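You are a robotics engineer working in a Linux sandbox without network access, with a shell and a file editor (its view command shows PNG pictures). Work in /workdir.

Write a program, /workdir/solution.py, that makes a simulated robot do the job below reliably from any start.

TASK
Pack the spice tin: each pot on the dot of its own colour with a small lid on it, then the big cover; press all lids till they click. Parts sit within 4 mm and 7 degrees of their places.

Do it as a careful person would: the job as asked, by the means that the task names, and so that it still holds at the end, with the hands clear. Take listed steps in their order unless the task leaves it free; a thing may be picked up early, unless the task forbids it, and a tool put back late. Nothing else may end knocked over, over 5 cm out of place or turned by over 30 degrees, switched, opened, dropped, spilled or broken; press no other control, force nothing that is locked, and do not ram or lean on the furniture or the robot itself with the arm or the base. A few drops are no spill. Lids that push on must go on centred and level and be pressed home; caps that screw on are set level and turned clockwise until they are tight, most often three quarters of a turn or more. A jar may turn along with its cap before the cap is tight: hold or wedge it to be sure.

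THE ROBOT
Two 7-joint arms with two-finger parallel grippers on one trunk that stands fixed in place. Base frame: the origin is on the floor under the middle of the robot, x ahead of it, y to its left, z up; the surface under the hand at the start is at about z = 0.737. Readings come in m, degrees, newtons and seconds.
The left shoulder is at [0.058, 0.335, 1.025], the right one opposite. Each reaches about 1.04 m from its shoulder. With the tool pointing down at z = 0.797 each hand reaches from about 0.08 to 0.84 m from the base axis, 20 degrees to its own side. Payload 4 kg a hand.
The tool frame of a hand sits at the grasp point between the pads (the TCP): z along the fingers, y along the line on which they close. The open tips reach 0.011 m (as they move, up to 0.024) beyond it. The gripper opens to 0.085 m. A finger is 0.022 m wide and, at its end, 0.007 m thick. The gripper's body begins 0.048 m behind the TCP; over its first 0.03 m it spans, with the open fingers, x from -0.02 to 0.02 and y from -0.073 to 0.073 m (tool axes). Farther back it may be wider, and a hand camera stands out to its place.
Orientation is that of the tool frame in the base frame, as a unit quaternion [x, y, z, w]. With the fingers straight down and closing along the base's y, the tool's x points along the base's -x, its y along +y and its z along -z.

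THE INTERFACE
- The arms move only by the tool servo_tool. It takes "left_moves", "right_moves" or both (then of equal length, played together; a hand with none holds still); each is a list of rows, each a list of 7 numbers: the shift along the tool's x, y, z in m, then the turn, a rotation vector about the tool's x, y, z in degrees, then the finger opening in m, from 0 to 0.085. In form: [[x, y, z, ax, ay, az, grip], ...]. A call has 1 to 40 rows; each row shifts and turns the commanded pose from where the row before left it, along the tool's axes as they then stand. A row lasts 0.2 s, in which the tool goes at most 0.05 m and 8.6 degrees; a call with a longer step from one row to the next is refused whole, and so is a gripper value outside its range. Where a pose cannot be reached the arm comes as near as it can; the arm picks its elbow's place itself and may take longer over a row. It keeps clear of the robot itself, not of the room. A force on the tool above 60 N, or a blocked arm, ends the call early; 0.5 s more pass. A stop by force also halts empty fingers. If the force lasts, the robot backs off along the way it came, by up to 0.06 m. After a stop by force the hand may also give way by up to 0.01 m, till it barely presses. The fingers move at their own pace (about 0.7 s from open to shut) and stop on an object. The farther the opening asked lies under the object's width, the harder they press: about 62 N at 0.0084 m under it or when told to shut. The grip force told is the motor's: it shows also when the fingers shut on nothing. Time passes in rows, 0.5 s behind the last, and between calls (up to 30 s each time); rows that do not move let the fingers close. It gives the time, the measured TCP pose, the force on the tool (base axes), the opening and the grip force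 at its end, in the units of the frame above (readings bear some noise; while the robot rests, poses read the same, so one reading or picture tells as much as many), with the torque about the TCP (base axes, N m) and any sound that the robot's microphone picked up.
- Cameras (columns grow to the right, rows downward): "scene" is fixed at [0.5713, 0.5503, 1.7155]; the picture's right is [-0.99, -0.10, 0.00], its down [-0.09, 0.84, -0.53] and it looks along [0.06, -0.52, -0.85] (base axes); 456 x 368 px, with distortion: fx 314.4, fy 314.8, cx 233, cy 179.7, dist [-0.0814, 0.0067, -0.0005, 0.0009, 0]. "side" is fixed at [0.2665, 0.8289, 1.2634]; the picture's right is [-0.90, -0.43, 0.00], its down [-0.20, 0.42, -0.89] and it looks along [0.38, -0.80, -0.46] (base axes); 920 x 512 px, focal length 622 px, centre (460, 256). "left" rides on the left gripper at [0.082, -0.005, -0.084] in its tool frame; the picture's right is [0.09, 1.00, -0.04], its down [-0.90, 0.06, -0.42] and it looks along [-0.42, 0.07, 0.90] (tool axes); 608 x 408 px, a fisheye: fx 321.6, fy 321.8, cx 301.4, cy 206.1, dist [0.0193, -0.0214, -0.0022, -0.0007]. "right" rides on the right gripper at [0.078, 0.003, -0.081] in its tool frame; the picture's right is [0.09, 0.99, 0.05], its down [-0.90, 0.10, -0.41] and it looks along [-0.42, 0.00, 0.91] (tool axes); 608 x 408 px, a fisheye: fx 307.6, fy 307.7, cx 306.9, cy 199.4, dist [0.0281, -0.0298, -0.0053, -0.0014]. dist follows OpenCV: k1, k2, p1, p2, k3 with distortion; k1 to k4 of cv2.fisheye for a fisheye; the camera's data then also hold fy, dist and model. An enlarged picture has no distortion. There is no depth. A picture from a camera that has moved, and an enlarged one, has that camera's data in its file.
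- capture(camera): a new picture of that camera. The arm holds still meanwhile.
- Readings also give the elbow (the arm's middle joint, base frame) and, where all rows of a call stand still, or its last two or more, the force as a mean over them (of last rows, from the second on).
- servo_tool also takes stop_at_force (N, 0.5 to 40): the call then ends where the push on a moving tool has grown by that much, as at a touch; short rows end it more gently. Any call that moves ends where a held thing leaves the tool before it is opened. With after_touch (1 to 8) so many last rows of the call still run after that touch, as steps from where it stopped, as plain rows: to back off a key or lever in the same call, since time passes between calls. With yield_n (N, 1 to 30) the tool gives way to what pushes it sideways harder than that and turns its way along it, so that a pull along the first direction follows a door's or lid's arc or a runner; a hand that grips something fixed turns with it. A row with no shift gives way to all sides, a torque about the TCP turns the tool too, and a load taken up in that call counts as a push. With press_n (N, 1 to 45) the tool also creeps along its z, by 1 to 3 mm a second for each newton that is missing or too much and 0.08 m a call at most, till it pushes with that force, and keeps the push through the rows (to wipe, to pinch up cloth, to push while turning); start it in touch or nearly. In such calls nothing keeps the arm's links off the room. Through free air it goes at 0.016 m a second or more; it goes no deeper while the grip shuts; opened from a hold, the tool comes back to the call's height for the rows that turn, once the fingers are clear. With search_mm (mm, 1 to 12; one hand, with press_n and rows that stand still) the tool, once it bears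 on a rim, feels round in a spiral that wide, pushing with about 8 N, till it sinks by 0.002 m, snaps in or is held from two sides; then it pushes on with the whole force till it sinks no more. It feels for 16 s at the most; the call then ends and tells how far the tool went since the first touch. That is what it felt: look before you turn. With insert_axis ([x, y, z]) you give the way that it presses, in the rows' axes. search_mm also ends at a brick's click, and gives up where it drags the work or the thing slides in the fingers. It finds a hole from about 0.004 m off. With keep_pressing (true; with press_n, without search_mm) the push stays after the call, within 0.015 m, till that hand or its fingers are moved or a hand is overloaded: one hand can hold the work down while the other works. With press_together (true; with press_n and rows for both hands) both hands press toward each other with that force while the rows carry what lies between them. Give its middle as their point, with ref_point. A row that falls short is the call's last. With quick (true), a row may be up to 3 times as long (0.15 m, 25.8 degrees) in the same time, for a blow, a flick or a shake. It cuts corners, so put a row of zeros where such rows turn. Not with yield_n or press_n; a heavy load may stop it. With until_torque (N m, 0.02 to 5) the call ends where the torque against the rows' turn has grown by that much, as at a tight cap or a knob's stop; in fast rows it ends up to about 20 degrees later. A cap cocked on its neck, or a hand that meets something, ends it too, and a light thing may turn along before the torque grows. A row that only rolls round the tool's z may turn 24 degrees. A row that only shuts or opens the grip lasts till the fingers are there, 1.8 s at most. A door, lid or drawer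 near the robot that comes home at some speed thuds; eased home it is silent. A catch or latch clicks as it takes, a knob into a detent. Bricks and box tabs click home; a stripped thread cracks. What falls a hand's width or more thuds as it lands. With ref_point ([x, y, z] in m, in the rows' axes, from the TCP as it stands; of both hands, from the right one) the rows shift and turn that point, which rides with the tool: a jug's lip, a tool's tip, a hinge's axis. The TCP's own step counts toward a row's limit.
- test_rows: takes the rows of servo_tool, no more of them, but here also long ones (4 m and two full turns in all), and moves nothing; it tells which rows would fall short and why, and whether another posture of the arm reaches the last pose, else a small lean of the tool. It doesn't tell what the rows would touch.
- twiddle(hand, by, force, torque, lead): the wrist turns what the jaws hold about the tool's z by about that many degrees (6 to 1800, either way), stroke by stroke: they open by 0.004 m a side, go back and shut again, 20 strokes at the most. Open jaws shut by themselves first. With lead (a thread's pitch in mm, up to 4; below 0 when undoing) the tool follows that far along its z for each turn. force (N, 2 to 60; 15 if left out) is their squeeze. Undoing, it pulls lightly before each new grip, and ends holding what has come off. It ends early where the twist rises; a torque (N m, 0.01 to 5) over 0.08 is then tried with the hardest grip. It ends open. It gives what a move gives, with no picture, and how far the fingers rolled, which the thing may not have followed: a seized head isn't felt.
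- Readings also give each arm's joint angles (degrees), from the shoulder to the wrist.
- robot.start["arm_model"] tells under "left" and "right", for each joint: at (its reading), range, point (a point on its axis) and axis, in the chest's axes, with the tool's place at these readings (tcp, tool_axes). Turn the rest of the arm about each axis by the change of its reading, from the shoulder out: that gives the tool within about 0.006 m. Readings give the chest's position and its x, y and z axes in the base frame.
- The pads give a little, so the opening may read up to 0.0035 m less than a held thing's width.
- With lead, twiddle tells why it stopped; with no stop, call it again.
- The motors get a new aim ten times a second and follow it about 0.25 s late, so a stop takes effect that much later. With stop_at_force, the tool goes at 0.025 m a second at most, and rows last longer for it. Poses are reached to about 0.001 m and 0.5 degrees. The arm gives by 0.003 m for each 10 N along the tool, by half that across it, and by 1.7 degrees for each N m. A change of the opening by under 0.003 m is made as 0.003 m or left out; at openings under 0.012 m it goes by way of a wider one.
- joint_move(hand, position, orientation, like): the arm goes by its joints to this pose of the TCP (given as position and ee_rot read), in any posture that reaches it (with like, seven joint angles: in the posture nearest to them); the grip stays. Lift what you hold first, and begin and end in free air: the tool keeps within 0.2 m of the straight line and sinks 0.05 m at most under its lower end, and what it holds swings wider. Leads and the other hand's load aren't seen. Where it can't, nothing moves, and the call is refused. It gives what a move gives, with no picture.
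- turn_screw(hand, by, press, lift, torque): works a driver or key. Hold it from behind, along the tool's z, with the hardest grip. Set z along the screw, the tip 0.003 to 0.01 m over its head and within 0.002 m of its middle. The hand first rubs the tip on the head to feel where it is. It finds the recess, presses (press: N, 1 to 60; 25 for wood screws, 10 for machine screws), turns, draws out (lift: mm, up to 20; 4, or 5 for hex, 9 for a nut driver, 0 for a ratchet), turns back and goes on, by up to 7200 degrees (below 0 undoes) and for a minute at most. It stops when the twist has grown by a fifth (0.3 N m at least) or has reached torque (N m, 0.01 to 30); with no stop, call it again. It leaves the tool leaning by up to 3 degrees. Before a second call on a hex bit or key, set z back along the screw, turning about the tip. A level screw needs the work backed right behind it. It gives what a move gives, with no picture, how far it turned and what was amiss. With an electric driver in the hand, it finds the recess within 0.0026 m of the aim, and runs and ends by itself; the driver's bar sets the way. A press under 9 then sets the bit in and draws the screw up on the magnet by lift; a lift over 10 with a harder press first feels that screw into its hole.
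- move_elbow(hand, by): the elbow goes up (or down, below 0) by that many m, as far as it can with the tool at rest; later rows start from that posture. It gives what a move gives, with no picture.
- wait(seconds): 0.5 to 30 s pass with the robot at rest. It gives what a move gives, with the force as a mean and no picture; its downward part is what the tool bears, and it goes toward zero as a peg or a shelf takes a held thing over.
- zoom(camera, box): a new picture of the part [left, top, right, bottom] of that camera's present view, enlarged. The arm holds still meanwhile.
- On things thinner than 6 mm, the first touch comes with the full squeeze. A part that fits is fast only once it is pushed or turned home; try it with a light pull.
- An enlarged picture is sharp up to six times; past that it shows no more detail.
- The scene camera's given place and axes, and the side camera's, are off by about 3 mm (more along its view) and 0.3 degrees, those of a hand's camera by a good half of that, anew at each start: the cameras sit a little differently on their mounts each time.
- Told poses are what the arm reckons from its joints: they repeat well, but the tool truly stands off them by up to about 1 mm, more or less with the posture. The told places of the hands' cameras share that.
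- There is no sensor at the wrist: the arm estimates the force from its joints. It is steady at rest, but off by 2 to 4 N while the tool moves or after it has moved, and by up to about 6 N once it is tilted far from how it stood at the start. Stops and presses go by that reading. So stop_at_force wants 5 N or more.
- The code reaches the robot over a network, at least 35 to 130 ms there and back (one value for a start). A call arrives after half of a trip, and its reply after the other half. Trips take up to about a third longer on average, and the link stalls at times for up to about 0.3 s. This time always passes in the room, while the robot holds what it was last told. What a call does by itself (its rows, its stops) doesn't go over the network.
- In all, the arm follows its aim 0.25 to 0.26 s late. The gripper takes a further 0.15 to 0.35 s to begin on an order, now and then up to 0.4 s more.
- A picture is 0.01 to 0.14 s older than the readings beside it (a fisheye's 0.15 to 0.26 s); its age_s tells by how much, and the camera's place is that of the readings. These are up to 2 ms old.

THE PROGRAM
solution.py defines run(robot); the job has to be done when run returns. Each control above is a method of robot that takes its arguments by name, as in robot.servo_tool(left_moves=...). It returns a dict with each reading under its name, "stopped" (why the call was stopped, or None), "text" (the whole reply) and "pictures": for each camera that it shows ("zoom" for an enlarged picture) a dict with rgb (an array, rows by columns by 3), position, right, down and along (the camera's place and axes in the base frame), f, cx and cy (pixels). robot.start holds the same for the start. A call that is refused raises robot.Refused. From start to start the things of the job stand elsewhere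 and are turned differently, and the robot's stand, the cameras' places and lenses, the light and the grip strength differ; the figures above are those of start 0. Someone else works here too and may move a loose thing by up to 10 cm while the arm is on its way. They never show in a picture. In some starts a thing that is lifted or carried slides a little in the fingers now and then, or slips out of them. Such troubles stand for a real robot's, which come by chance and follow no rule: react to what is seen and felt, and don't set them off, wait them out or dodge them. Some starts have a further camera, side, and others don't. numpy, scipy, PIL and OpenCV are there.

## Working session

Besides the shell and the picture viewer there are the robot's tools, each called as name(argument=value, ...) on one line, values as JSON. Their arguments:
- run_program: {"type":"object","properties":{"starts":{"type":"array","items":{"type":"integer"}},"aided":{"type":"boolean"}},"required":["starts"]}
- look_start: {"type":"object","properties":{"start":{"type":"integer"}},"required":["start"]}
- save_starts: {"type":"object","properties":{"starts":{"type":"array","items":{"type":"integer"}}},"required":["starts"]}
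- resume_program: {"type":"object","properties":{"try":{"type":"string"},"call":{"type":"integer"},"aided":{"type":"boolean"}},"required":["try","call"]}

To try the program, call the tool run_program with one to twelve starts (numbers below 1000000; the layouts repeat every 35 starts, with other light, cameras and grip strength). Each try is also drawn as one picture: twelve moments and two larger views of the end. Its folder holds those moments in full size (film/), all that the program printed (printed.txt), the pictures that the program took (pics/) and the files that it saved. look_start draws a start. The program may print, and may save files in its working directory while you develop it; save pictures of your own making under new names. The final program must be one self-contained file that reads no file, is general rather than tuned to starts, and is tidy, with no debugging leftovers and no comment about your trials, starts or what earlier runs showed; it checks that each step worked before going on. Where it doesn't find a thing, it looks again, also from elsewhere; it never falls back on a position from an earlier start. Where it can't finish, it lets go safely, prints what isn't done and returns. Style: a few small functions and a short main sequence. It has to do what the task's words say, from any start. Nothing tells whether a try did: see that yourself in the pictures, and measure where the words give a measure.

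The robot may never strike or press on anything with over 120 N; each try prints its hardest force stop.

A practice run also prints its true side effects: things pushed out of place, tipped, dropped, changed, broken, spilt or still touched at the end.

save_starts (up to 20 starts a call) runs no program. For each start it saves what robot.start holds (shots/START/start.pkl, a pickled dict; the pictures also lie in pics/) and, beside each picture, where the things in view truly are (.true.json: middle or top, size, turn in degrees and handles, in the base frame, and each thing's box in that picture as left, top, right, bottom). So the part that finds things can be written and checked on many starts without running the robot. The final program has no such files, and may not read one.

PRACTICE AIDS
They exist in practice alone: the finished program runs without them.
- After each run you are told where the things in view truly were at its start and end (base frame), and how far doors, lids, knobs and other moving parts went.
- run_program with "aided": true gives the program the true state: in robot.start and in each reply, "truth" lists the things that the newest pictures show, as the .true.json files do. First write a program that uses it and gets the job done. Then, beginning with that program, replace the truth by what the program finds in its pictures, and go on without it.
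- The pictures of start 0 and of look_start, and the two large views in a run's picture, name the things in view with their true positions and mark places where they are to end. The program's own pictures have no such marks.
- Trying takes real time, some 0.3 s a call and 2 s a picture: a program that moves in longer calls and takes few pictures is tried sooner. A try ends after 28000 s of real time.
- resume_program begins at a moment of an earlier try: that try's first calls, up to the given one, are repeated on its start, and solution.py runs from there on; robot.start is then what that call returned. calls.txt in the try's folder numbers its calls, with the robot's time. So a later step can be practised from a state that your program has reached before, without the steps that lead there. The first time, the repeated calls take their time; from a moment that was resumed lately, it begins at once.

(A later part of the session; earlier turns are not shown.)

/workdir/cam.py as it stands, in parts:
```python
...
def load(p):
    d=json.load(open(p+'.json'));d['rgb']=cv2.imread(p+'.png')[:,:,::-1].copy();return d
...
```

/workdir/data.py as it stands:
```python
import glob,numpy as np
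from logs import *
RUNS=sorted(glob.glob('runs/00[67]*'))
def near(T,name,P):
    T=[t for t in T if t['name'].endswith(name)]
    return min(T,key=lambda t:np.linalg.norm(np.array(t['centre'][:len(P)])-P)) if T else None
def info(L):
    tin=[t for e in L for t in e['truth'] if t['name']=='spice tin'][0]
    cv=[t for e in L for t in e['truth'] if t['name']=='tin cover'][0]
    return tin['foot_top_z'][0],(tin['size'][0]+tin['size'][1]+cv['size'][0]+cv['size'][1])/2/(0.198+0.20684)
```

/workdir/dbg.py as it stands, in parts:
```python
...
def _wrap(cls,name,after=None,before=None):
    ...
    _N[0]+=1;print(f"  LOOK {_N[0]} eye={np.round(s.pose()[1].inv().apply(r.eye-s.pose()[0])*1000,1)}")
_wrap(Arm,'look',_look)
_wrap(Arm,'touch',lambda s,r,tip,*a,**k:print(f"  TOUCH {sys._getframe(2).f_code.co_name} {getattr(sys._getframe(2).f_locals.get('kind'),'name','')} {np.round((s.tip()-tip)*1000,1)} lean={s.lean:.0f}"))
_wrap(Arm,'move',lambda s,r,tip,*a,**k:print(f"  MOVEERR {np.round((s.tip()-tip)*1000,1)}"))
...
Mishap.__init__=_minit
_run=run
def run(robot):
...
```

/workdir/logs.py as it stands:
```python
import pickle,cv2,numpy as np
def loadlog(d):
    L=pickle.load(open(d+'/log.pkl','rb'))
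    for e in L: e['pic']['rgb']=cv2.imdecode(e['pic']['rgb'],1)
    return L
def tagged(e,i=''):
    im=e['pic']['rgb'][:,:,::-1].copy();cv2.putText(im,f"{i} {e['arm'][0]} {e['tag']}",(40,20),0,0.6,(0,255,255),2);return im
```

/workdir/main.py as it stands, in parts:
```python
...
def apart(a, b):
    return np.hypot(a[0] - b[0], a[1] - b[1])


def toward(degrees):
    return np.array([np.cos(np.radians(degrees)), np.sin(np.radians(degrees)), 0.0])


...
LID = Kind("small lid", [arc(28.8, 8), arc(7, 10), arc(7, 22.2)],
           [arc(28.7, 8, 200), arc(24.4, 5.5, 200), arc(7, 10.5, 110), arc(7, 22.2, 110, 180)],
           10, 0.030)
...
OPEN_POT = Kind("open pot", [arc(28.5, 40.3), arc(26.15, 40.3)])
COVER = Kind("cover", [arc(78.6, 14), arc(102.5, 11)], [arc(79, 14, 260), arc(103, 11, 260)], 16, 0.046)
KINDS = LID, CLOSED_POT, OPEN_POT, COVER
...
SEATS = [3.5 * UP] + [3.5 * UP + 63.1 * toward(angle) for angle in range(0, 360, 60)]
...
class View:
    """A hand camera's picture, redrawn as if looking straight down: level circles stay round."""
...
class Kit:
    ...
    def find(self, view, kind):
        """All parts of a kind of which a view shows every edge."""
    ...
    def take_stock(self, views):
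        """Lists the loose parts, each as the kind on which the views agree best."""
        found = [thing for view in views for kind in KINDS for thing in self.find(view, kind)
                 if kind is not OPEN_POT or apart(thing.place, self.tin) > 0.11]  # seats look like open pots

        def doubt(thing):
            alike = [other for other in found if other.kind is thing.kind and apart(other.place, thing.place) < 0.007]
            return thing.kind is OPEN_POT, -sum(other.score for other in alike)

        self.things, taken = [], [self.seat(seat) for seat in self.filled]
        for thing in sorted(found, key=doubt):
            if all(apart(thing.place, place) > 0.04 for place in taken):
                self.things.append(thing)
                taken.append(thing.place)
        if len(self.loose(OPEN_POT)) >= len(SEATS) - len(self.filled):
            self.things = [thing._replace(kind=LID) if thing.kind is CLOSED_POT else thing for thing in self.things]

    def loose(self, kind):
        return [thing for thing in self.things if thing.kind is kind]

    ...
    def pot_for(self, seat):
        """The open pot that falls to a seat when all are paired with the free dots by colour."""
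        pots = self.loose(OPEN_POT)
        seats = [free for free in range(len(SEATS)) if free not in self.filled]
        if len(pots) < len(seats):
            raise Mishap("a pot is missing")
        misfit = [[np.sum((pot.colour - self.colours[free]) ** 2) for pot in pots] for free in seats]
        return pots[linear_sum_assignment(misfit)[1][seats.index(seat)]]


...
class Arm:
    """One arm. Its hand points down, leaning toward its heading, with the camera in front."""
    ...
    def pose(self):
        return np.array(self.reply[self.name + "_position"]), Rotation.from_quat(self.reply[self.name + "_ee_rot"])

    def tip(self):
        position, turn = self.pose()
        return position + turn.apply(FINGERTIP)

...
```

run_program(starts=[61,101])

```text
start 61: the program ran to its end; ended at 512 s after 301 calls; force stops 0; side effects: none; picture: runs/011_start61/film.png
truly, at the start (base frame, m): spice tin middle [0.682, -0.12, 0.764], turned -89.0 degrees; turmeric pot middle [0.664, 0.205, 0.755], turned 30.0 degrees; chilli pot middle [0.592, 0.2, 0.755], turned -136.0 degrees; coriander pot middle [0.546, 0.136, 0.755], turned 44.0 degrees; mustard pot middle [0.728, 0.27, 0.755], turned 131.0 degrees; salt pot middle [0.649, 0.115, 0.755], turned -104.0 degrees; cumin pot middle [0.747, 0.07, 0.755], turned -110.0 degrees; lentil pot middle [0.767, 0.179, 0.755], turned 127.0 degrees; pot lid middle [0.487, 0.206, 0.743], turned -56.0 degrees; pot lid middle [0.803, 0.264, 0.747], turned -117.0 degrees; pot lid middle [0.569, -0.277, 0.747], turned -2.0 degrees; pot lid middle [0.573, -0.396, 0.747], turned 127.0 degrees; pot lid middle [0.385, -0.402, 0.743], turned 95.0 degrees; pot lid middle [0.649, -0.307, 0.747],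 turned -25.0 degrees; pot lid middle [0.775, -0.292, 0.747], turned -143.0 degrees; tin cover middle [0.705, -0.442, 0.754], turned -66.0 degrees
truly, at the end (base frame, m): spice tin middle [0.683, -0.12, 0.764], turned -89.0 degrees; turmeric pot middle [0.683, -0.12, 0.755], turned 7.0 degrees; chilli pot middle [0.593, 0.199, 0.755], turned -136.0 degrees; coriander pot middle [0.734, -0.148, 0.755], turned 14.0 degrees; mustard pot middle [0.733, -0.09, 0.755], turned 104.0 degrees; salt pot middle [0.682, -0.062, 0.755], turned -117.0 degrees; cumin pot middle [0.747, 0.069, 0.755], turned -110.0 degrees; lentil pot middle [0.767, 0.178, 0.755], turned 127.0 degrees; pot lid middle [0.683, -0.12, 0.779], turned -74.0 degrees; pot lid middle [0.733, -0.09, 0.779], turned -143.0 degrees; pot lid middle [0.682, -0.062, 0.779], turned 34.0 degrees; pot lid middle [0.581, -0.392, 0.747], turned 125.0 degrees; pot lid middle [0.734, -0.148, 0.779], turned 120.0 degrees; pot lid middle [0.664, -0.31, 0.747], turned -25.0 degrees; pot lid middle [0.79, -0.295, 0.747], turned -143.0 degrees; tin cover middle [0.719, -0.445, 0.754], turned -66.0 degrees
]
Not done: 3 pots are not packed, and the cover is not on.
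                                                                                                                                                                                                                                                                                                                                                                                                                                                                                                                                                                                                                                                                                                                                                                                                                                                                                                                                                                                                                                                                                                                                                                                                                                                                                                                                                                                                                                                                                                                                                                                                                                                                                                                                                                                                                                                                                                                                                                                                                                                                                                                                                                                                                                                                                                                                                                                            TROUBLES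 ['a part is not in sight', 'a part is not in sight', 'a part is not in sight', 'a part is not in sight', 'a part is not in sight']

start 101: the program ran to its end; ended at 502 s after 300 calls; force stops 0; side effects: none; picture: runs/011_start101/film.png
truly, at the start (base frame, m): spice tin middle [0.648, -0.047, 0.775], turned -97.0 degrees; turmeric pot middle [0.64, 0.165, 0.766], turned 143.0 degrees; chilli pot middle [0.787, 0.205, 0.766], turned 26.0 degrees; coriander pot middle [0.68, 0.224, 0.766], turned -43.0 degrees; mustard pot middle [0.732, 0.104, 0.766], turned 26.0 degrees; salt pot middle [0.541, 0.163, 0.766], turned 162.0 degrees; cumin pot middle [0.558, 0.277, 0.766], turned 159.0 degrees; lentil pot middle [0.65, 0.317, 0.766], turned 39.0 degrees; pot lid middle [0.461, 0.252, 0.753], turned 66.0 degrees; pot lid middle [0.792, 0.293, 0.757], turned 131.0 degrees; pot lid middle [0.553, -0.238, 0.757], turned -56.0 degrees; pot lid middle [0.543, -0.343, 0.757], turned -160.0 degrees; pot lid middle [0.452, -0.246, 0.753], turned 175.0 degrees; pot lid middle [0.667, -0.224, 0.757], turned -12.0 degrees; pot lid middle [0.746, -0.237, 0.757], turned 145.0 degrees; tin cover middle [0.688, -0.382, 0.765], turned 104.0 degrees
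truly, at the end (base frame, m): spice tin middle [0.649, -0.048, 0.775], turned -97.0 degrees; turmeric pot middle [0.649, -0.048, 0.766], turned 126.0 degrees; chilli pot middle [0.642, -0.111, 0.766], turned -1.0 degrees; coriander pot middle [0.701, -0.085, 0.766], turned -65.0 degrees; mustard pot middle [0.708, -0.022, 0.766], turned 16.0 degrees; salt pot middle [0.656, 0.016, 0.766], turned 153.0 degrees; cumin pot middle [0.597, -0.01, 0.766], turned 133.0 degrees; lentil pot middle [0.591, -0.073, 0.766], turned 3.0 degrees; pot lid middle [0.649, -0.048, 0.792], turned 44.0 degrees; pot lid middle [0.656, 0.016, 0.792], turned 105.0 degrees; pot lid middle [0.597, -0.01, 0.792], turned -9.0 degrees; pot lid middle [0.642, -0.111, 0.792], turned -105.0 degrees; pot lid middle [0.708, -0.022, 0.792], turned -126.0 degrees; pot lid middle [0.591, -0.073, 0.792], turned 32.0 degrees; pot lid middle [0.701, -0.085, 0.792], turned -163.0 degrees; tin cover middle [0.649, -0.048, 0.818], turned 134.0 degrees
move t=501.5 tip=[ 0.3814 -0.401   0.9705] h=-11 l=5  F=[0.0, -0.3, 0.0] w=0.041 J=[ 11   3  25 114  -1  58   3] []
  MOVEERR [ 1.4 -1.   0.5]
The tin is packed and all lids have clicked.
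                                                                                                                                                                                                                                                                                                                                                                                                                                                                                                                                                                                                                                                                                                                                                                                                                                                                                                                                                                                                                                                                                                                                                                                                                                                                                                                                                                                                                                                                                                                                                                                                                                                                                                                                                                                                                                                                                                                                                                                                                                                                                                                                                                                                                                                                                                                                                                                            TROUBLES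 []
```

View /workdir/runs/011_start101/film.png

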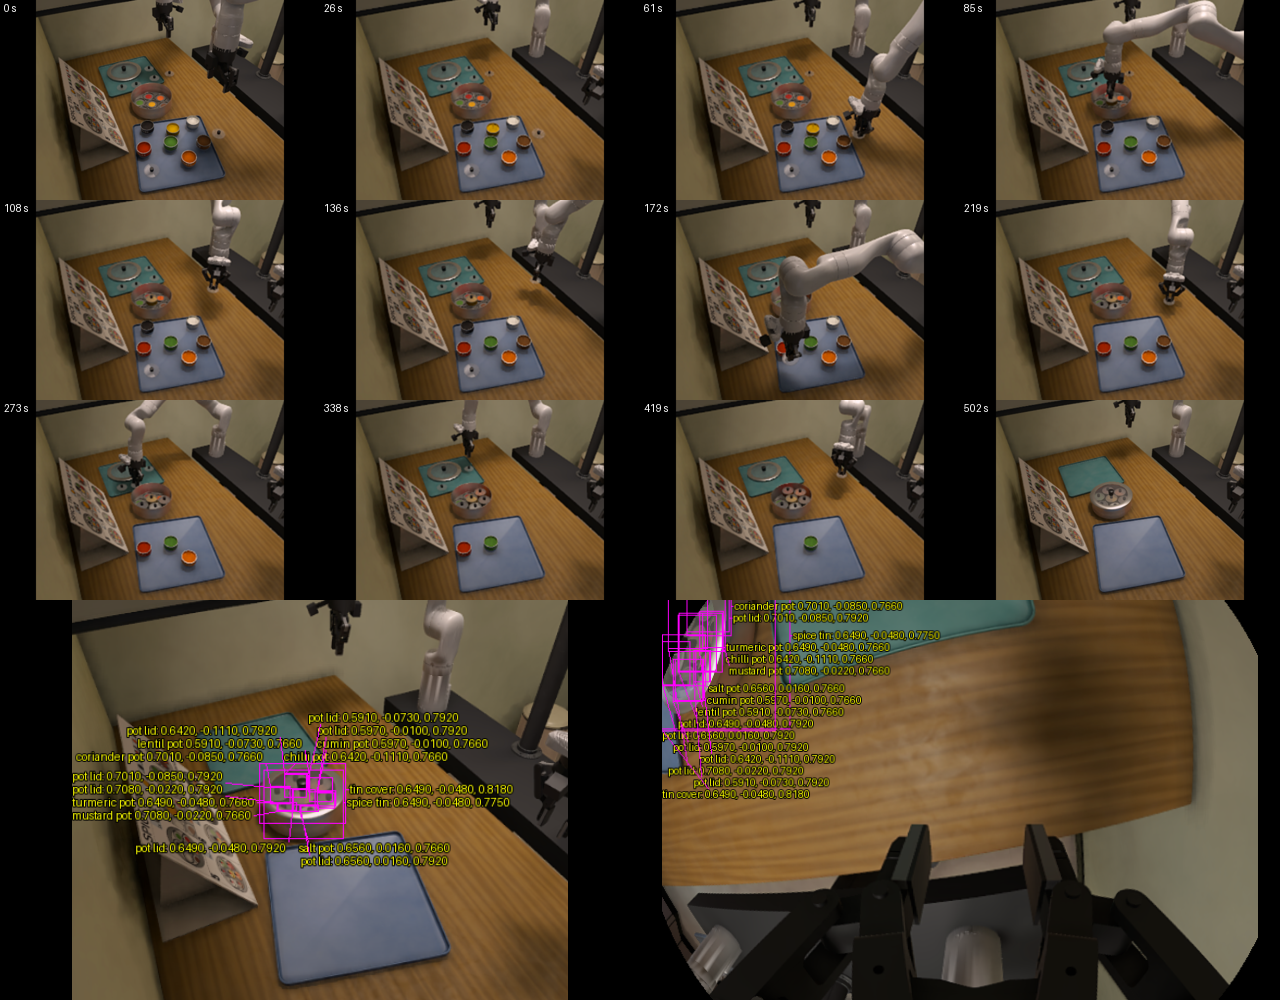

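```bash
cd /workdir && ls runs/011_start101 && grep -vE "MOVEERR|LOOK" runs/011_start101/printed.txt | tail -52 | cut -c1-170
```

```text
calls.txt
film
film.png
pics
printed.txt
solution.py
r park>hover>move t=431.0 tip=[ 0.3814 -0.4005  0.9705] h=-11 l=5  F=[-0.4, 1.1, 0.2] w=0.0296 J=[  9   3  23 114  -2  58   3] []
l grasp>hover>move t=433.8 tip=[0.3567 0.0789 0.8387] h=-41 l=11  F=[2.3, -0.9, -0.3] w=0.0296 J=[ 30  20 -13 124  11  25 -10] []
l grasp>hover>move t=435.2 tip=[0.3796 0.0591 0.8392] h=-41 l=11  F=[0.2, -0.3, 0.2] w=0.0296 J=[ 30  23 -13 119  11  28 -10] []
l put_lid_on>grasp>move t=436.6 tip=[0.3792 0.0594 0.7854] h=-41 l=11  F=[0.1, -0.6, -1.1] w=0.0296 J=[ 34  30  -9 122  14  18 -13] []
  FIT grasp score=1.16 at=[0.3794 0.0588 0.7413] d=[ 0.2 -0.1 -2.2]
l put_lid_on>grasp>touch t=439.1 tip=[0.3792 0.0595 0.7519] h=-41 l=11  F=[1.4, -0.8, 0.4] w=0.0296 J=[ 36  35  -6 123  16  11 -14] ['stopped in row 2 (left hand): the fo
  TOUCH grasp small lid [-0.2  0.7  0.5] lean=11
l put_lid_on>grasp>move t=440.2 tip=[0.3794 0.0583 0.754 ] h=-41 l=11  F=[1.7, 0.2, -1.4] w=0.0296 J=[ 35  34  -6 124  16  11 -14] []
l put_lid_on>grasp>grip t=441.6 tip=[0.3794 0.0583 0.7541] h=-41 l=11  F=[1.7, 0.3, -1.4] w=0.014 J=[ 35  34  -6 124  16  11 -14] []
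l lower>rise>move t=443.1 tip=[0.3799 0.0586 0.8395] h=-41 l=11  F=[1.1, -3.1, -0.6] w=0.014 J=[ 30  23 -13 118  11  28 -10] []
l lower>hover>move t=445.7 tip=[0.61   0.2371 0.8393] h=-10 l=11  F=[-0.7, -1.2, -2.0] w=0.014 J=[ 7 36 -5 92  5 40 -4] []
  FIT lower score=1.31 at=[0.6097 0.2366 0.8244] d=[-0.4 -0.6 -4.9]
l put_lid_on>lower>move t=447.5 tip=[0.6798 0.2237 0.8388] h=-10 l=11  F=[-0.7, -1.1, -0.3] w=0.014 J=[ 7 45 -5 75  4 49 -3] []
l put_lid_on>lower>touch t=450.2 tip=[0.6802 0.2231 0.794 ] h=-10 l=11  F=[1.0, -2.0, -0.2] w=0.014 J=[ 7 48 -5 78  5 43 -2] ['stopped in row 2 (left hand): the force on 
  TOUCH lower small lid [ 0.6 -0.7 -1.3] lean=11
l persist>pack>press t=451.6 tip=[0.6798 0.2231 0.7928] h=-10 l=11 12 F=[0.6, -1.1, 10.7] w=0.014 J=[ 7 48 -4 79  5 41 -2] ['heard: snap']
l persist>pack>press t=453.7 tip=[0.6795 0.2233 0.793 ] h=-10 l=11 2 F=[0.0, -1.8, 2.2] w=0.014 J=[ 7 48 -5 78  5 42 -2] []
l lower>rise>move t=455.3 tip=[0.6792 0.2231 0.8727] h=-10 l=11  F=[2.1, -1.7, -2.8] w=0.014 J=[ 7 43 -5 73  4 54 -2] []
l lower>hover>move t=457.6 tip=[ 0.6398 -0.0475  0.8737] h=-33 l=11  F=[1.0, -2.9, -2.2] w=0.014 J=[29 52 -9 54  8 63 -3] []
  FIT lower score=1.32 at=[ 0.6388 -0.0476  0.8238] d=[-0.9 -0.2 -5.3]
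  TIN 0.7980399479178186 [ 0.6488 -0.0473  0.7428] yaw=23.5 s=1.0051
l pack>lower>move t=459.6 tip=[ 0.7011 -0.0843  0.8761] h=-33 l=11  F=[-0.2, 0.5, -0.7] w=0.014 J=[31 67 -8 20  7 81 -1] []
l pack>lower>touch t=464.1 tip=[ 0.7007 -0.0853  0.7929] h=-33 l=11  F=[2.0, -1.0, 0.8] w=0.014 J=[31 69 -8 32  8 68 -2] ['stopped in row 3 (left hand): the force on the 
  TOUCH lower closed pot [ 0.1 -0.4 -3.3] lean=11
l pack>let_go>grip t=465.4 tip=[ 0.7008 -0.0844  0.7927] h=-33 l=11  F=[1.6, -2.0, -0.7] w=0.0293 J=[31 69 -8 32  8 68 -2] []
l let_go>rise>move t=467.0 tip=[ 0.7013 -0.0847  0.8759] h=-33 l=11  F=[1.3, -1.1, -0.1] w=0.0293 J=[32 68 -8 19  7 82 -1] []
  TIN 0.6451968808117056 [ 0.6491 -0.0487  0.7434] yaw=24.0 s=1.0051
  FIT pack score=1.03 at=[ 0.6999 -0.0853  0.7449] d=[-0.6  0.7 -2. ]
l park>hover>move t=471.6 tip=[0.3816 0.4018 0.9699] h=11 l=5  F=[1.8, -1.9, -1.4] w=0.0293 J=[ -6   3   7 114  -1  58   2] []
r grasp>hover>move t=474.1 tip=[ 0.6589 -0.3781  0.8474] h=-4 l=5  F=[-0.8, 0.8, -0.2] w=0.0464 J=[  4  45  16  73 -13  58  10] []
r grasp>hover>move t=475.5 tip=[ 0.6879 -0.3806  0.8468] h=-4 l=5  F=[-1.1, 0.3, 1.0] w=0.0464 J=[  3  49  16  65 -14  63   9] []
r close>grasp>move t=476.9 tip=[ 0.6899 -0.3804  0.7967] h=-4 l=5  F=[-1.4, 0.7, 0.0] w=0.0464 J=[  2  52  15  68 -14  56  10] []
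  FIT grasp score=1.22 at=[ 0.689  -0.3808  0.7486] d=[ 0.1 -0.3  0.4]
r close>grasp>touch t=479.8 tip=[ 0.6896 -0.3808  0.7592] h=-4 l=5  F=[-1.6, 1.2, 1.8] w=0.0464 J=[  2  55  15  70 -16  52  11] ['stopped in row 2 (right hand): the force
  TOUCH grasp cover [ 0.6  0.  -5.4] lean=5
r close>grasp>move t=480.9 tip=[ 0.6894 -0.3808  0.7616] h=-4 l=5  F=[-1.0, 1.4, 0.9] w=0.0464 J=[  3  55  15  70 -16  52  11] []
r close>grasp>grip t=482.2 tip=[ 0.6893 -0.3808  0.7618] h=-4 l=5  F=[-1.5, 1.0, 2.1] w=0.0257 J=[  3  55  15  70 -16  52  11] []
r lower>rise>move t=483.8 tip=[ 0.6888 -0.3816  0.8463] h=-4 l=5  F=[-0.5, 0.1, -2.7] w=0.0257 J=[  3  49  16  65 -14  62   9] []
r lower>hover>move t=486.5 tip=[ 0.6479 -0.0481  0.849 ] h=26 l=5  F=[0.3, 0.9, -1.6] w=0.0257 J=[30 51 10 59 -9 65  6] []
  FIT lower score=1.16 at=[ 0.6474 -0.0469  0.8351] d=[-0.5  1.3  2.2]
  TIN 0.8095088518680364 [ 0.6494 -0.0463  0.7451] yaw=24.0 s=1.0051
r close>lower>move t=488.2 tip=[ 0.65   -0.0476  0.8493] h=26 l=5  F=[-0.2, 2.0, -0.7] w=0.0257 J=[30 52 10 58 -9 66  5] []
r close>lower>touch t=490.4 tip=[ 0.649  -0.0476  0.8156] h=26 l=5  F=[-0.6, 1.2, -2.9] w=0.0257 J=[30 54 10 61 -9 61  5] ['stopped in row 2 (right hand): the force on th
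  TOUCH lower cover [-0.9 -0.  -3.2] lean=5
r persist>close>press t=491.8 tip=[ 0.6492 -0.0475  0.8154] h=26 l=5 12 F=[-0.8, 1.9, 8.2] w=0.0257 J=[30 53 10 61 -9 60  6] []
r persist>close>press t=493.1 tip=[ 0.6488 -0.0474  0.8144] h=26 l=5 22 F=[0.2, 1.8, 19.2] w=0.0257 J=[30 53 10 62 -9 59  6] ['heard: snap']
r persist>close>press t=495.3 tip=[ 0.6485 -0.0476  0.8144] h=26 l=5 2 F=[-2.3, 0.9, -0.2] w=0.0257 J=[30 54 10 61 -9 61  6] []
r close>let_go>grip t=496.8 tip=[ 0.6487 -0.0475  0.8147] h=26 l=5  F=[0.9, 0.9, -0.5] w=0.041 J=[30 54 10 61 -9 61  6] []
r let_go>rise>move t=498.2 tip=[ 0.6498 -0.048   0.8768] h=26 l=5  F=[0.8, 0.9, 0.1] w=0.041 J=[30 50 10 55 -8 70  5] []
r park>hover>move t=501.5 tip=[ 0.3814 -0.401   0.9705] h=-11 l=5  F=[0.0, -0.3, 0.0] w=0.041 J=[ 11   3  25 114  -1  58   3] []
The tin is packed and all lids have clicked.
                                                                                                                                                                          
```

```bash
cd /workdir && grep -n "=====" runs/011_start61/printed.txt; awk '/===== seat 4/{f=1} f' runs/011_start61/printed.txt | grep -vE "MOVEERR|sweep>" | head -70 | cut -c1-170
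```

```text
67:===== seat 0
116:===== seat 1
164:===== seat 2
212:===== seat 3
289:===== seat 4
367:===== seat 4
444:===== seat 4
521:===== seat 4
598:===== seat 4
===== seat 4
l park>hover>move t=263.9 tip=[0.3788 0.3985 0.9692] h=11 l=5  F=[0.4, -1.0, -0.9] w=0.0285 J=[ -9   2   4 115   0  58   1] ['stops so far: 2']
r grasp>hover>move t=266.2 tip=[ 0.5465 -0.3979  0.8325] h=-7 l=26  F=[-0.2, 0.4, -1.2] w=0.0304 J=[-11  26  -3 122   4   6  -3] ['stops so far: 2']
  LOOK 35 eye=[ 82.4  -1.9 -81.4]
r grasp>hover>move t=267.7 tip=[ 0.5763 -0.3971  0.8322] h=-7 l=26  F=[0.0, -0.9, -1.6] w=0.0304 J=[ -8  29  -1 117   4   9  -4] ['stops so far: 2']
r put_lid_on>grasp>move t=269.1 tip=[ 0.5755 -0.3971  0.783 ] h=-7 l=26  F=[0.8, 1.2, 0.4] w=0.0304 J=[ -9  35  -1 119   4   0  -3] ['stops so far: 2']
  LOOK 36 eye=[ 82.4  -1.9 -81.6]
  FIT grasp score=1.22 at=[ 0.5764 -0.3969  0.7403] d=[ 0.4  0.3 -1.6]
r put_lid_on>grasp>touch t=271.8 tip=[ 0.5765 -0.3972  0.7493] h=-7 l=26  F=[-0.9, 0.4, 0.4] w=0.0304 J=[ -8  40   0 120   4  -5  -3] ['stops so far: 2', 'stopped in row 
  TOUCH grasp small lid [ 0.1 -0.3 -0.3] lean=26
r put_lid_on>grasp>move t=273.0 tip=[ 0.5768 -0.3972  0.7513] h=-7 l=26  F=[1.2, -0.9, -1.7] w=0.0304 J=[ -7  40   1 120   4  -6  -3] ['stops so far: 2']
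r put_lid_on>grasp>grip t=274.4 tip=[ 0.5767 -0.3971  0.7513] h=-7 l=26  F=[1.2, -0.9, -1.5] w=0.0133 J=[ -7  40   1 120   4  -6  -3] ['stops so far: 2']
r lower>rise>move t=276.1 tip=[ 0.5766 -0.3978  0.8326] h=-7 l=26  F=[0.0, 0.9, -1.8] w=0.0133 J=[-10  29  -3 117   4   9  -3] ['stops so far: 2']
r lower>hover>move t=278.7 tip=[ 0.8227 -0.1982  0.8324] h=10 l=26  F=[-0.3, -0.6, -2.9] w=0.0133 J=[ 8 55 -4 59  5 40 -3] ['stops so far: 2']
  LOOK 37 eye=[ 82.4  -1.4 -81.5]
  FIT lower score=1.18 at=[ 0.8231 -0.1974  0.8205] d=[ 0.4  0.8 -2.6]
Trouble: a part is not in sight.
r clear_hands>rise>move t=280.2 tip=[ 0.823  -0.1983  0.8652] h=10 l=26  F=[0.3, 1.1, -1.0] w=0.0133 J=[ 8 54 -5 57  4 44 -2] ['stops so far: 2']
r put_down>hover>move t=282.8 tip=[ 0.5754 -0.3965  0.8654] h=-7 l=26  F=[0.3, 1.1, -1.5] w=0.0133 J=[-10  25  -2 114   2  16  -1] ['stops so far: 2']
r clear_hands>put_down>touch t=288.5 tip=[ 0.5765 -0.3972  0.7514] h=-7 l=26  F=[-0.3, 0.9, 0.2] w=0.0133 J=[ -8  40   0 120   2  -5  -2] ['stops so far: 2', 'stopped in 
  TOUCH put_down  [-0.1 -0.   0.1] lean=26
r put_down>let_go>grip t=289.7 tip=[ 0.5765 -0.3972  0.7513] h=-7 l=26  F=[0.0, 1.1, -0.6] w=0.0279 J=[ -8  40   0 120   2  -5  -2] ['stops so far: 2']
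r let_go>rise>move t=291.3 tip=[ 0.576  -0.3967  0.8644] h=-7 l=26  F=[-0.4, -0.9, -1.8] w=0.0279 J=[ -9  25  -2 115   2  15  -1] ['stops so far: 2']
r park>hover>move t=293.5 tip=[ 0.3801 -0.4008  0.9693] h=-11 l=5  F=[1.4, 0.8, -2.1] w=0.0279 J=[-15   3  -2 114   0  58   2] ['stops so far: 2']
  LOOK 38 eye=[ 82.1  -4.1 -81.4]
  LOOK 39 eye=[ 82.2  -4.3 -81.4]
  LOOK 40 eye=[ 81.8  -4.4 -81.6]
  LOOK 41 eye=[ 82.1  -4.4 -81.3]
l park>hover>move t=305.4 tip=[0.3817 0.4004 0.9699] h=11 l=5  F=[1.0, -1.0, -0.1] w=0.0853 J=[ -4   3   9 114  -1  58   2] ['stops so far: 2']
  LOOK 42 eye=[ 82.6  -1.5 -81.4]
  LOOK 43 eye=[ 82.2  -1.6 -81.5]
  LOOK 44 eye=[ 82.3  -1.2 -81.7]
  LOOK 45 eye=[ 82.6  -1.5 -81.4]
  TIN 1.273553273080918 [ 0.685  -0.1193  0.7367] yaw=-29.5 s=0.9284
  STOCK small lid [ 0.5786 -0.4017  0.7304] 1.00 [-0.2362  0.077   0.6485]
  STOCK cover [ 0.7102 -0.4427  0.7401] 1.10 [-0.0673  0.1007  0.5365]
  STOCK small lid [ 0.7827 -0.2964  0.7329] 1.06 [-0.1667  0.0867  0.654 ]
  STOCK small lid [ 0.6586 -0.312   0.7308] 1.05 [-0.1985  0.0736  0.6483]
  STOCK open pot [0.5898 0.201  0.7317] 1.41 [0.667  0.1485 0.6524]
  STOCK open pot [0.7663 0.1795 0.7332] 1.34 [0.4576 0.3809 0.6425]
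  STOCK open pot [0.7464 0.0702 0.7341] 1.43 [0.3146 0.2848 0.6068]
  STOCK open pot [ 0.8917 -0.1836  0.7304] 0.76 [0.1212 0.3079 0.6351]
  SCALE 0.9284156107002838 [ 0.685  -0.1193  0.7367] 
 [[ 0.1612  0.4698  0.7007]
 [-0.2462  0.4418  0.6543]
 [-0.0081  0.0776  0.5807]
 [-0.0375  0.0926  0.7012]
 [ 0.1667  0.1592  0.6192]
 [ 0.3602  0.2205  0.6883]
 [ 0.4786  0.0748  0.6568]]
===== seat 4
r grasp>hover>move t=320.7 tip=[ 0.5496 -0.3979  0.8336] h=-7 l=26  F=[-0.2, 0.9, -2.4] w=0.0304 J=[-10  26  -2 122   3   6  -2] ['stops so far: 2']
  LOOK 46 eye=[ 82.4  -1.8 -81.5]
r grasp>hover>move t=322.3 tip=[ 0.5775 -0.3952  0.8345] h=-7 l=26  F=[-1.4, -0.3, -0.2] w=0.0304 J=[ -9  28  -2 117   3   9  -2] ['stops so far: 2']
r put_lid_on>grasp>move t=323.7 tip=[ 0.5772 -0.3968  0.7823] h=-7 l=26  F=[-0.8, 0.1, -0.3] w=0.0304 J=[ -8  35  -1 119   3  -1  -2] ['stops so far: 2']
  LOOK 47 eye=[ 82.2  -1.7 -81.5]
  FIT grasp score=1.22 at=[ 0.5776 -0.3964  0.7408] d=[ 0.4 -0.3 -0.8]
r put_lid_on>grasp>touch t=326.4 tip=[ 0.5771 -0.396   0.7496] h=-7 l=26  F=[0.3, -0.7, 1.1] w=0.0304 J=[ -7  40   0 120   3  -6  -2] ['stops so far: 2', 'stopped in row 
  TOUCH grasp small lid [-0.5  0.3 -0.5] lean=26
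r put_lid_on>grasp>move t=327.6 tip=[ 0.5772 -0.3963  0.7512] h=-7 l=26  F=[0.3, 0.1, -1.3] w=0.0304 J=[ -8  40   0 120   3  -6  -2] ['stops so far: 2']
r put_lid_on>grasp>grip t=329.0 tip=[ 0.5772 -0.3963  0.7513] h=-7 l=26  F=[0.3, 0.1, -1.3] w=0.0133 J=[ -8  40   0 120   3  -6  -2] ['stops so far: 2']
r lower>rise>move t=330.7 tip=[ 0.5774 -0.3964  0.8343] h=-7 l=26  F=[1.6, -0.9, -2.2] w=0.0133 J=[ -9  28  -2 117   3   8  -2] ['stops so far: 2']
r lower>hover>move t=333.3 tip=[ 0.8228 -0.1961  0.8315] h=10 l=26  F=[-0.4, 0.8, -1.4] w=0.0133 J=[ 8 56 -3 59  4 40 -2] ['stops so far: 2']
  LOOK 48 eye=[ 82.   -1.8 -81.2]
  FIT lower score=1.17 at=[ 0.8235 -0.1951  0.8191] d=[ 0.7  1.1 -3.1]
Trouble: a part is not in sight.
r clear_hands>rise>move t=334.9 tip=[ 0.823  -0.1958  0.8669] h=10 l=26  F=[0.5, -0.6, -1.1] w=0.0133 J=[ 8 53 -3 57  4 44 -2] ['stops so far: 2']
r put_down>hover>move t=337.5 tip=[ 0.5773 -0.3971  0.8659] h=-7 l=26  F=[0.4, -0.3, -1.0] w=0.0133 J=[ -9  25  -2 115   1  15   0] ['stops so far: 2']
r clear_hands>put_down>touch t=343.2 tip=[ 0.5779 -0.3969  0.7513] h=-7 l=26  F=[1.6, 0.4, -0.3] w=0.0133 J=[ -8  40   0 120   2  -6   0] ['stops so far: 2', 'stopped in 
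  TOUCH put_down  [ 0.7 -0.6 -0.1] lean=26
```

```bash
cd /workdir && ls runs/011_start61/pics | head -8; ls runs/010_start61/pics | head; export OMP_NUM_THREADS=1 OPENBLAS_NUM_THREADS=1; python3 - <<'E'
import pickle,numpy as np
from main import apart
from data import *
D={**pickle.load(open('ev8_0.pkl','rb')),**pickle.load(open('ev8_1.pkl','rb'))}
G=[];B=[]
for d,(Z,s,T,F) in D.items():
    tin=near(T,'spice tin',np.zeros(2))
    for t in T:
        if t['name'].endswith('pot') and apart(near(T,'lid',np.array(t['centre'][:2]))['centre'],t['centre'])>.01:
            for sw in range(3): G.append(max([x[3] for x in F if x[0]//8==sw and x[1]=='open pot' and apart(x[2],t['centre'])<.01]+[0]))
    B+=[(round(x[3],2),x[1],np.round(x[2],2)) for x in F if apart(x[2],tin['centre'])>.11 and all(apart(x[2],t['centre'])>.045 for t in T)]
print(np.sort(G)[:10]);print(B)
print(T[0],T[-1])
E
```

```text
000_left.json
000_left.png
000_right.json
000_right.png
000_scene.json
000_scene.png
000_side.json
000_side.png
000_left.json
000_left.png
000_right.json
000_right.png
000_scene.json
000_scene.png
000_side.json
000_side.png
006_left.json
006_left.png
[1.16306113 1.2125263  1.21750709 1.22997183 1.23166185 1.24311938
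 1.25579366 1.26987059 1.27969972 1.28850628]
[(np.float64(0.77), 'open pot', array([ 0.89, -0.18,  0.73])), (np.float64(0.7), 'open pot', array([0.75, 0.01, 0.75])), (np.float64(0.69), 'open pot', array([0.74, 0.11, 0.74])), (np.float64(0.89), 'open pot', array([ 1.04, -0.06,  0.73])), (np.float64(0.73), 'open pot', array([0.93, 0.17, 0.76])), (np.float64(0.71), 'open pot', array([0.92, 0.25, 0.76])), (np.float64(0.76), 'open pot', array([ 0.91, -0.06,  0.73])), (np.float64(0.7), 'open pot', array([0.96, 0.15, 0.74]))]
{'name': 'spice tin', 'centre': [0.676, -0.033, 0.781], 'size': [0.206, 0.206, 0.069], 'yaw': -99.0, 'tilt': 0, 'foot_top_z': [0.746, 0.816]} {'name': 'tin cover', 'centre': [0.665, -0.376, 0.77], 'size': [0.215, 0.215, 0.04], 'yaw': 86.0, 'tilt': 0, 'foot_top_z': [0.751, 0.79]}
```

```bash
cd /workdir && python3 - <<'E'
s=open('main.py').read()
def rep(a,b):
    global s
    assert s.count(a)==1,a
    s=s.replace(a,b)
rep("""        found = [thing for view in views for kind in KINDS for thing in self.find(view, kind)
                 if kind is not OPEN_POT or apart(thing.place, self.tin) > 0.11]  # seats look like open pots
""","""        def plain_ring(thing):
            return thing.kind is OPEN_POT and (thing.score < 0.95 or apart(thing.place, self.tin) < 0.11)
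""")
rep("""        self.things, taken = [], [""","""        found = [thing for view in views for kind in KINDS for thing in self.find(view, kind) if not plain_ring(thing)]
        self.things, taken = [], [""")
rep("""        pots = self.loose(OPEN_POT)
        seats = [free for free in range(len(SEATS)) if free not in self.filled]
""","""        seats = [free for free in range(len(SEATS)) if free not in self.filled]
        pots = self.loose(OPEN_POT)[:len(seats)]
""")
open('main.py','w').write(s)
s=open('dbg.py').read()
i=s.index("_run=run")
s=s[:i]+'''import pickle
_LOG=[]
def _look2(s):
    r=s.robot.capture(camera=s.name);pic=dict(r['pictures'][s.name]);pic['rgb']=cv2.imencode('.png',pic['rgb'])[1]
    f=sys._getframe(1);k=f.f_locals.get('kind')
    print(f"  LOOK {len(_LOG)}")
    _LOG.append(dict(tag=f.f_code.co_name+(' '+k.name if k else ''),arm=s.name,pic=pic,truth=r.get('truth'),tip=s.tip(),tilt=s.lean,heading=s.heading,pose=(s.pose()[0],s.pose()[1].as_quat())))
    return View(r['pictures'][s.name])
Arm.look=_look2
def _judge(robot):
    T=robot.capture(camera='scene').get('truth')
    if not T: return ''
    g=lambda n:[t for t in T if t['name']==n]
    tin=g('spice tin')[0];s=tin['size'][0]/.198;c=np.array(tin['centre']);o=[];l=[]
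    for k,n in enumerate('turmeric coriander mustard salt cumin lentil chilli'.split()):
        p=g(n+' pot')
        if not p: o.append(None);continue
        o.append(round(float(1000*apart(p[0]['centre'],c+(k>0)*.0635*s*toward(tin['yaw']+60*k))),1))
        lid=min(g('pot lid'),key=lambda t:apart(t['centre'],p[0]['centre']));l.append(round(1000*(lid['centre'][2]-p[0]['centre'][2])/s))
    cv=g('tin cover')[0]
    return f"OFF {o} LID {l} COVER {1000*apart(cv['centre'],c):.1f} {1000*(cv['centre'][2]-c[2])/s:.1f} TILT {[(t['name'],t['tilt']) for t in T if t['tilt']>1]}"
_run=run
def run(robot):
    try: _run(robot)
    finally:
        pickle.dump(_LOG,open('log.pkl','wb'))
        print(' '*2300+'TROUBLES',_TR,_judge(robot))
'''
s=s.replace("_wrap(Arm,'look',_look)\n","")
open('dbg.py','w').write(s)
E
cat main.py dbg.py > solution.py; python3 -c "import solution"; df -h /workdir | tail -1
```

```text
/dev/vda        252G  2.9G   79G   4% /
```

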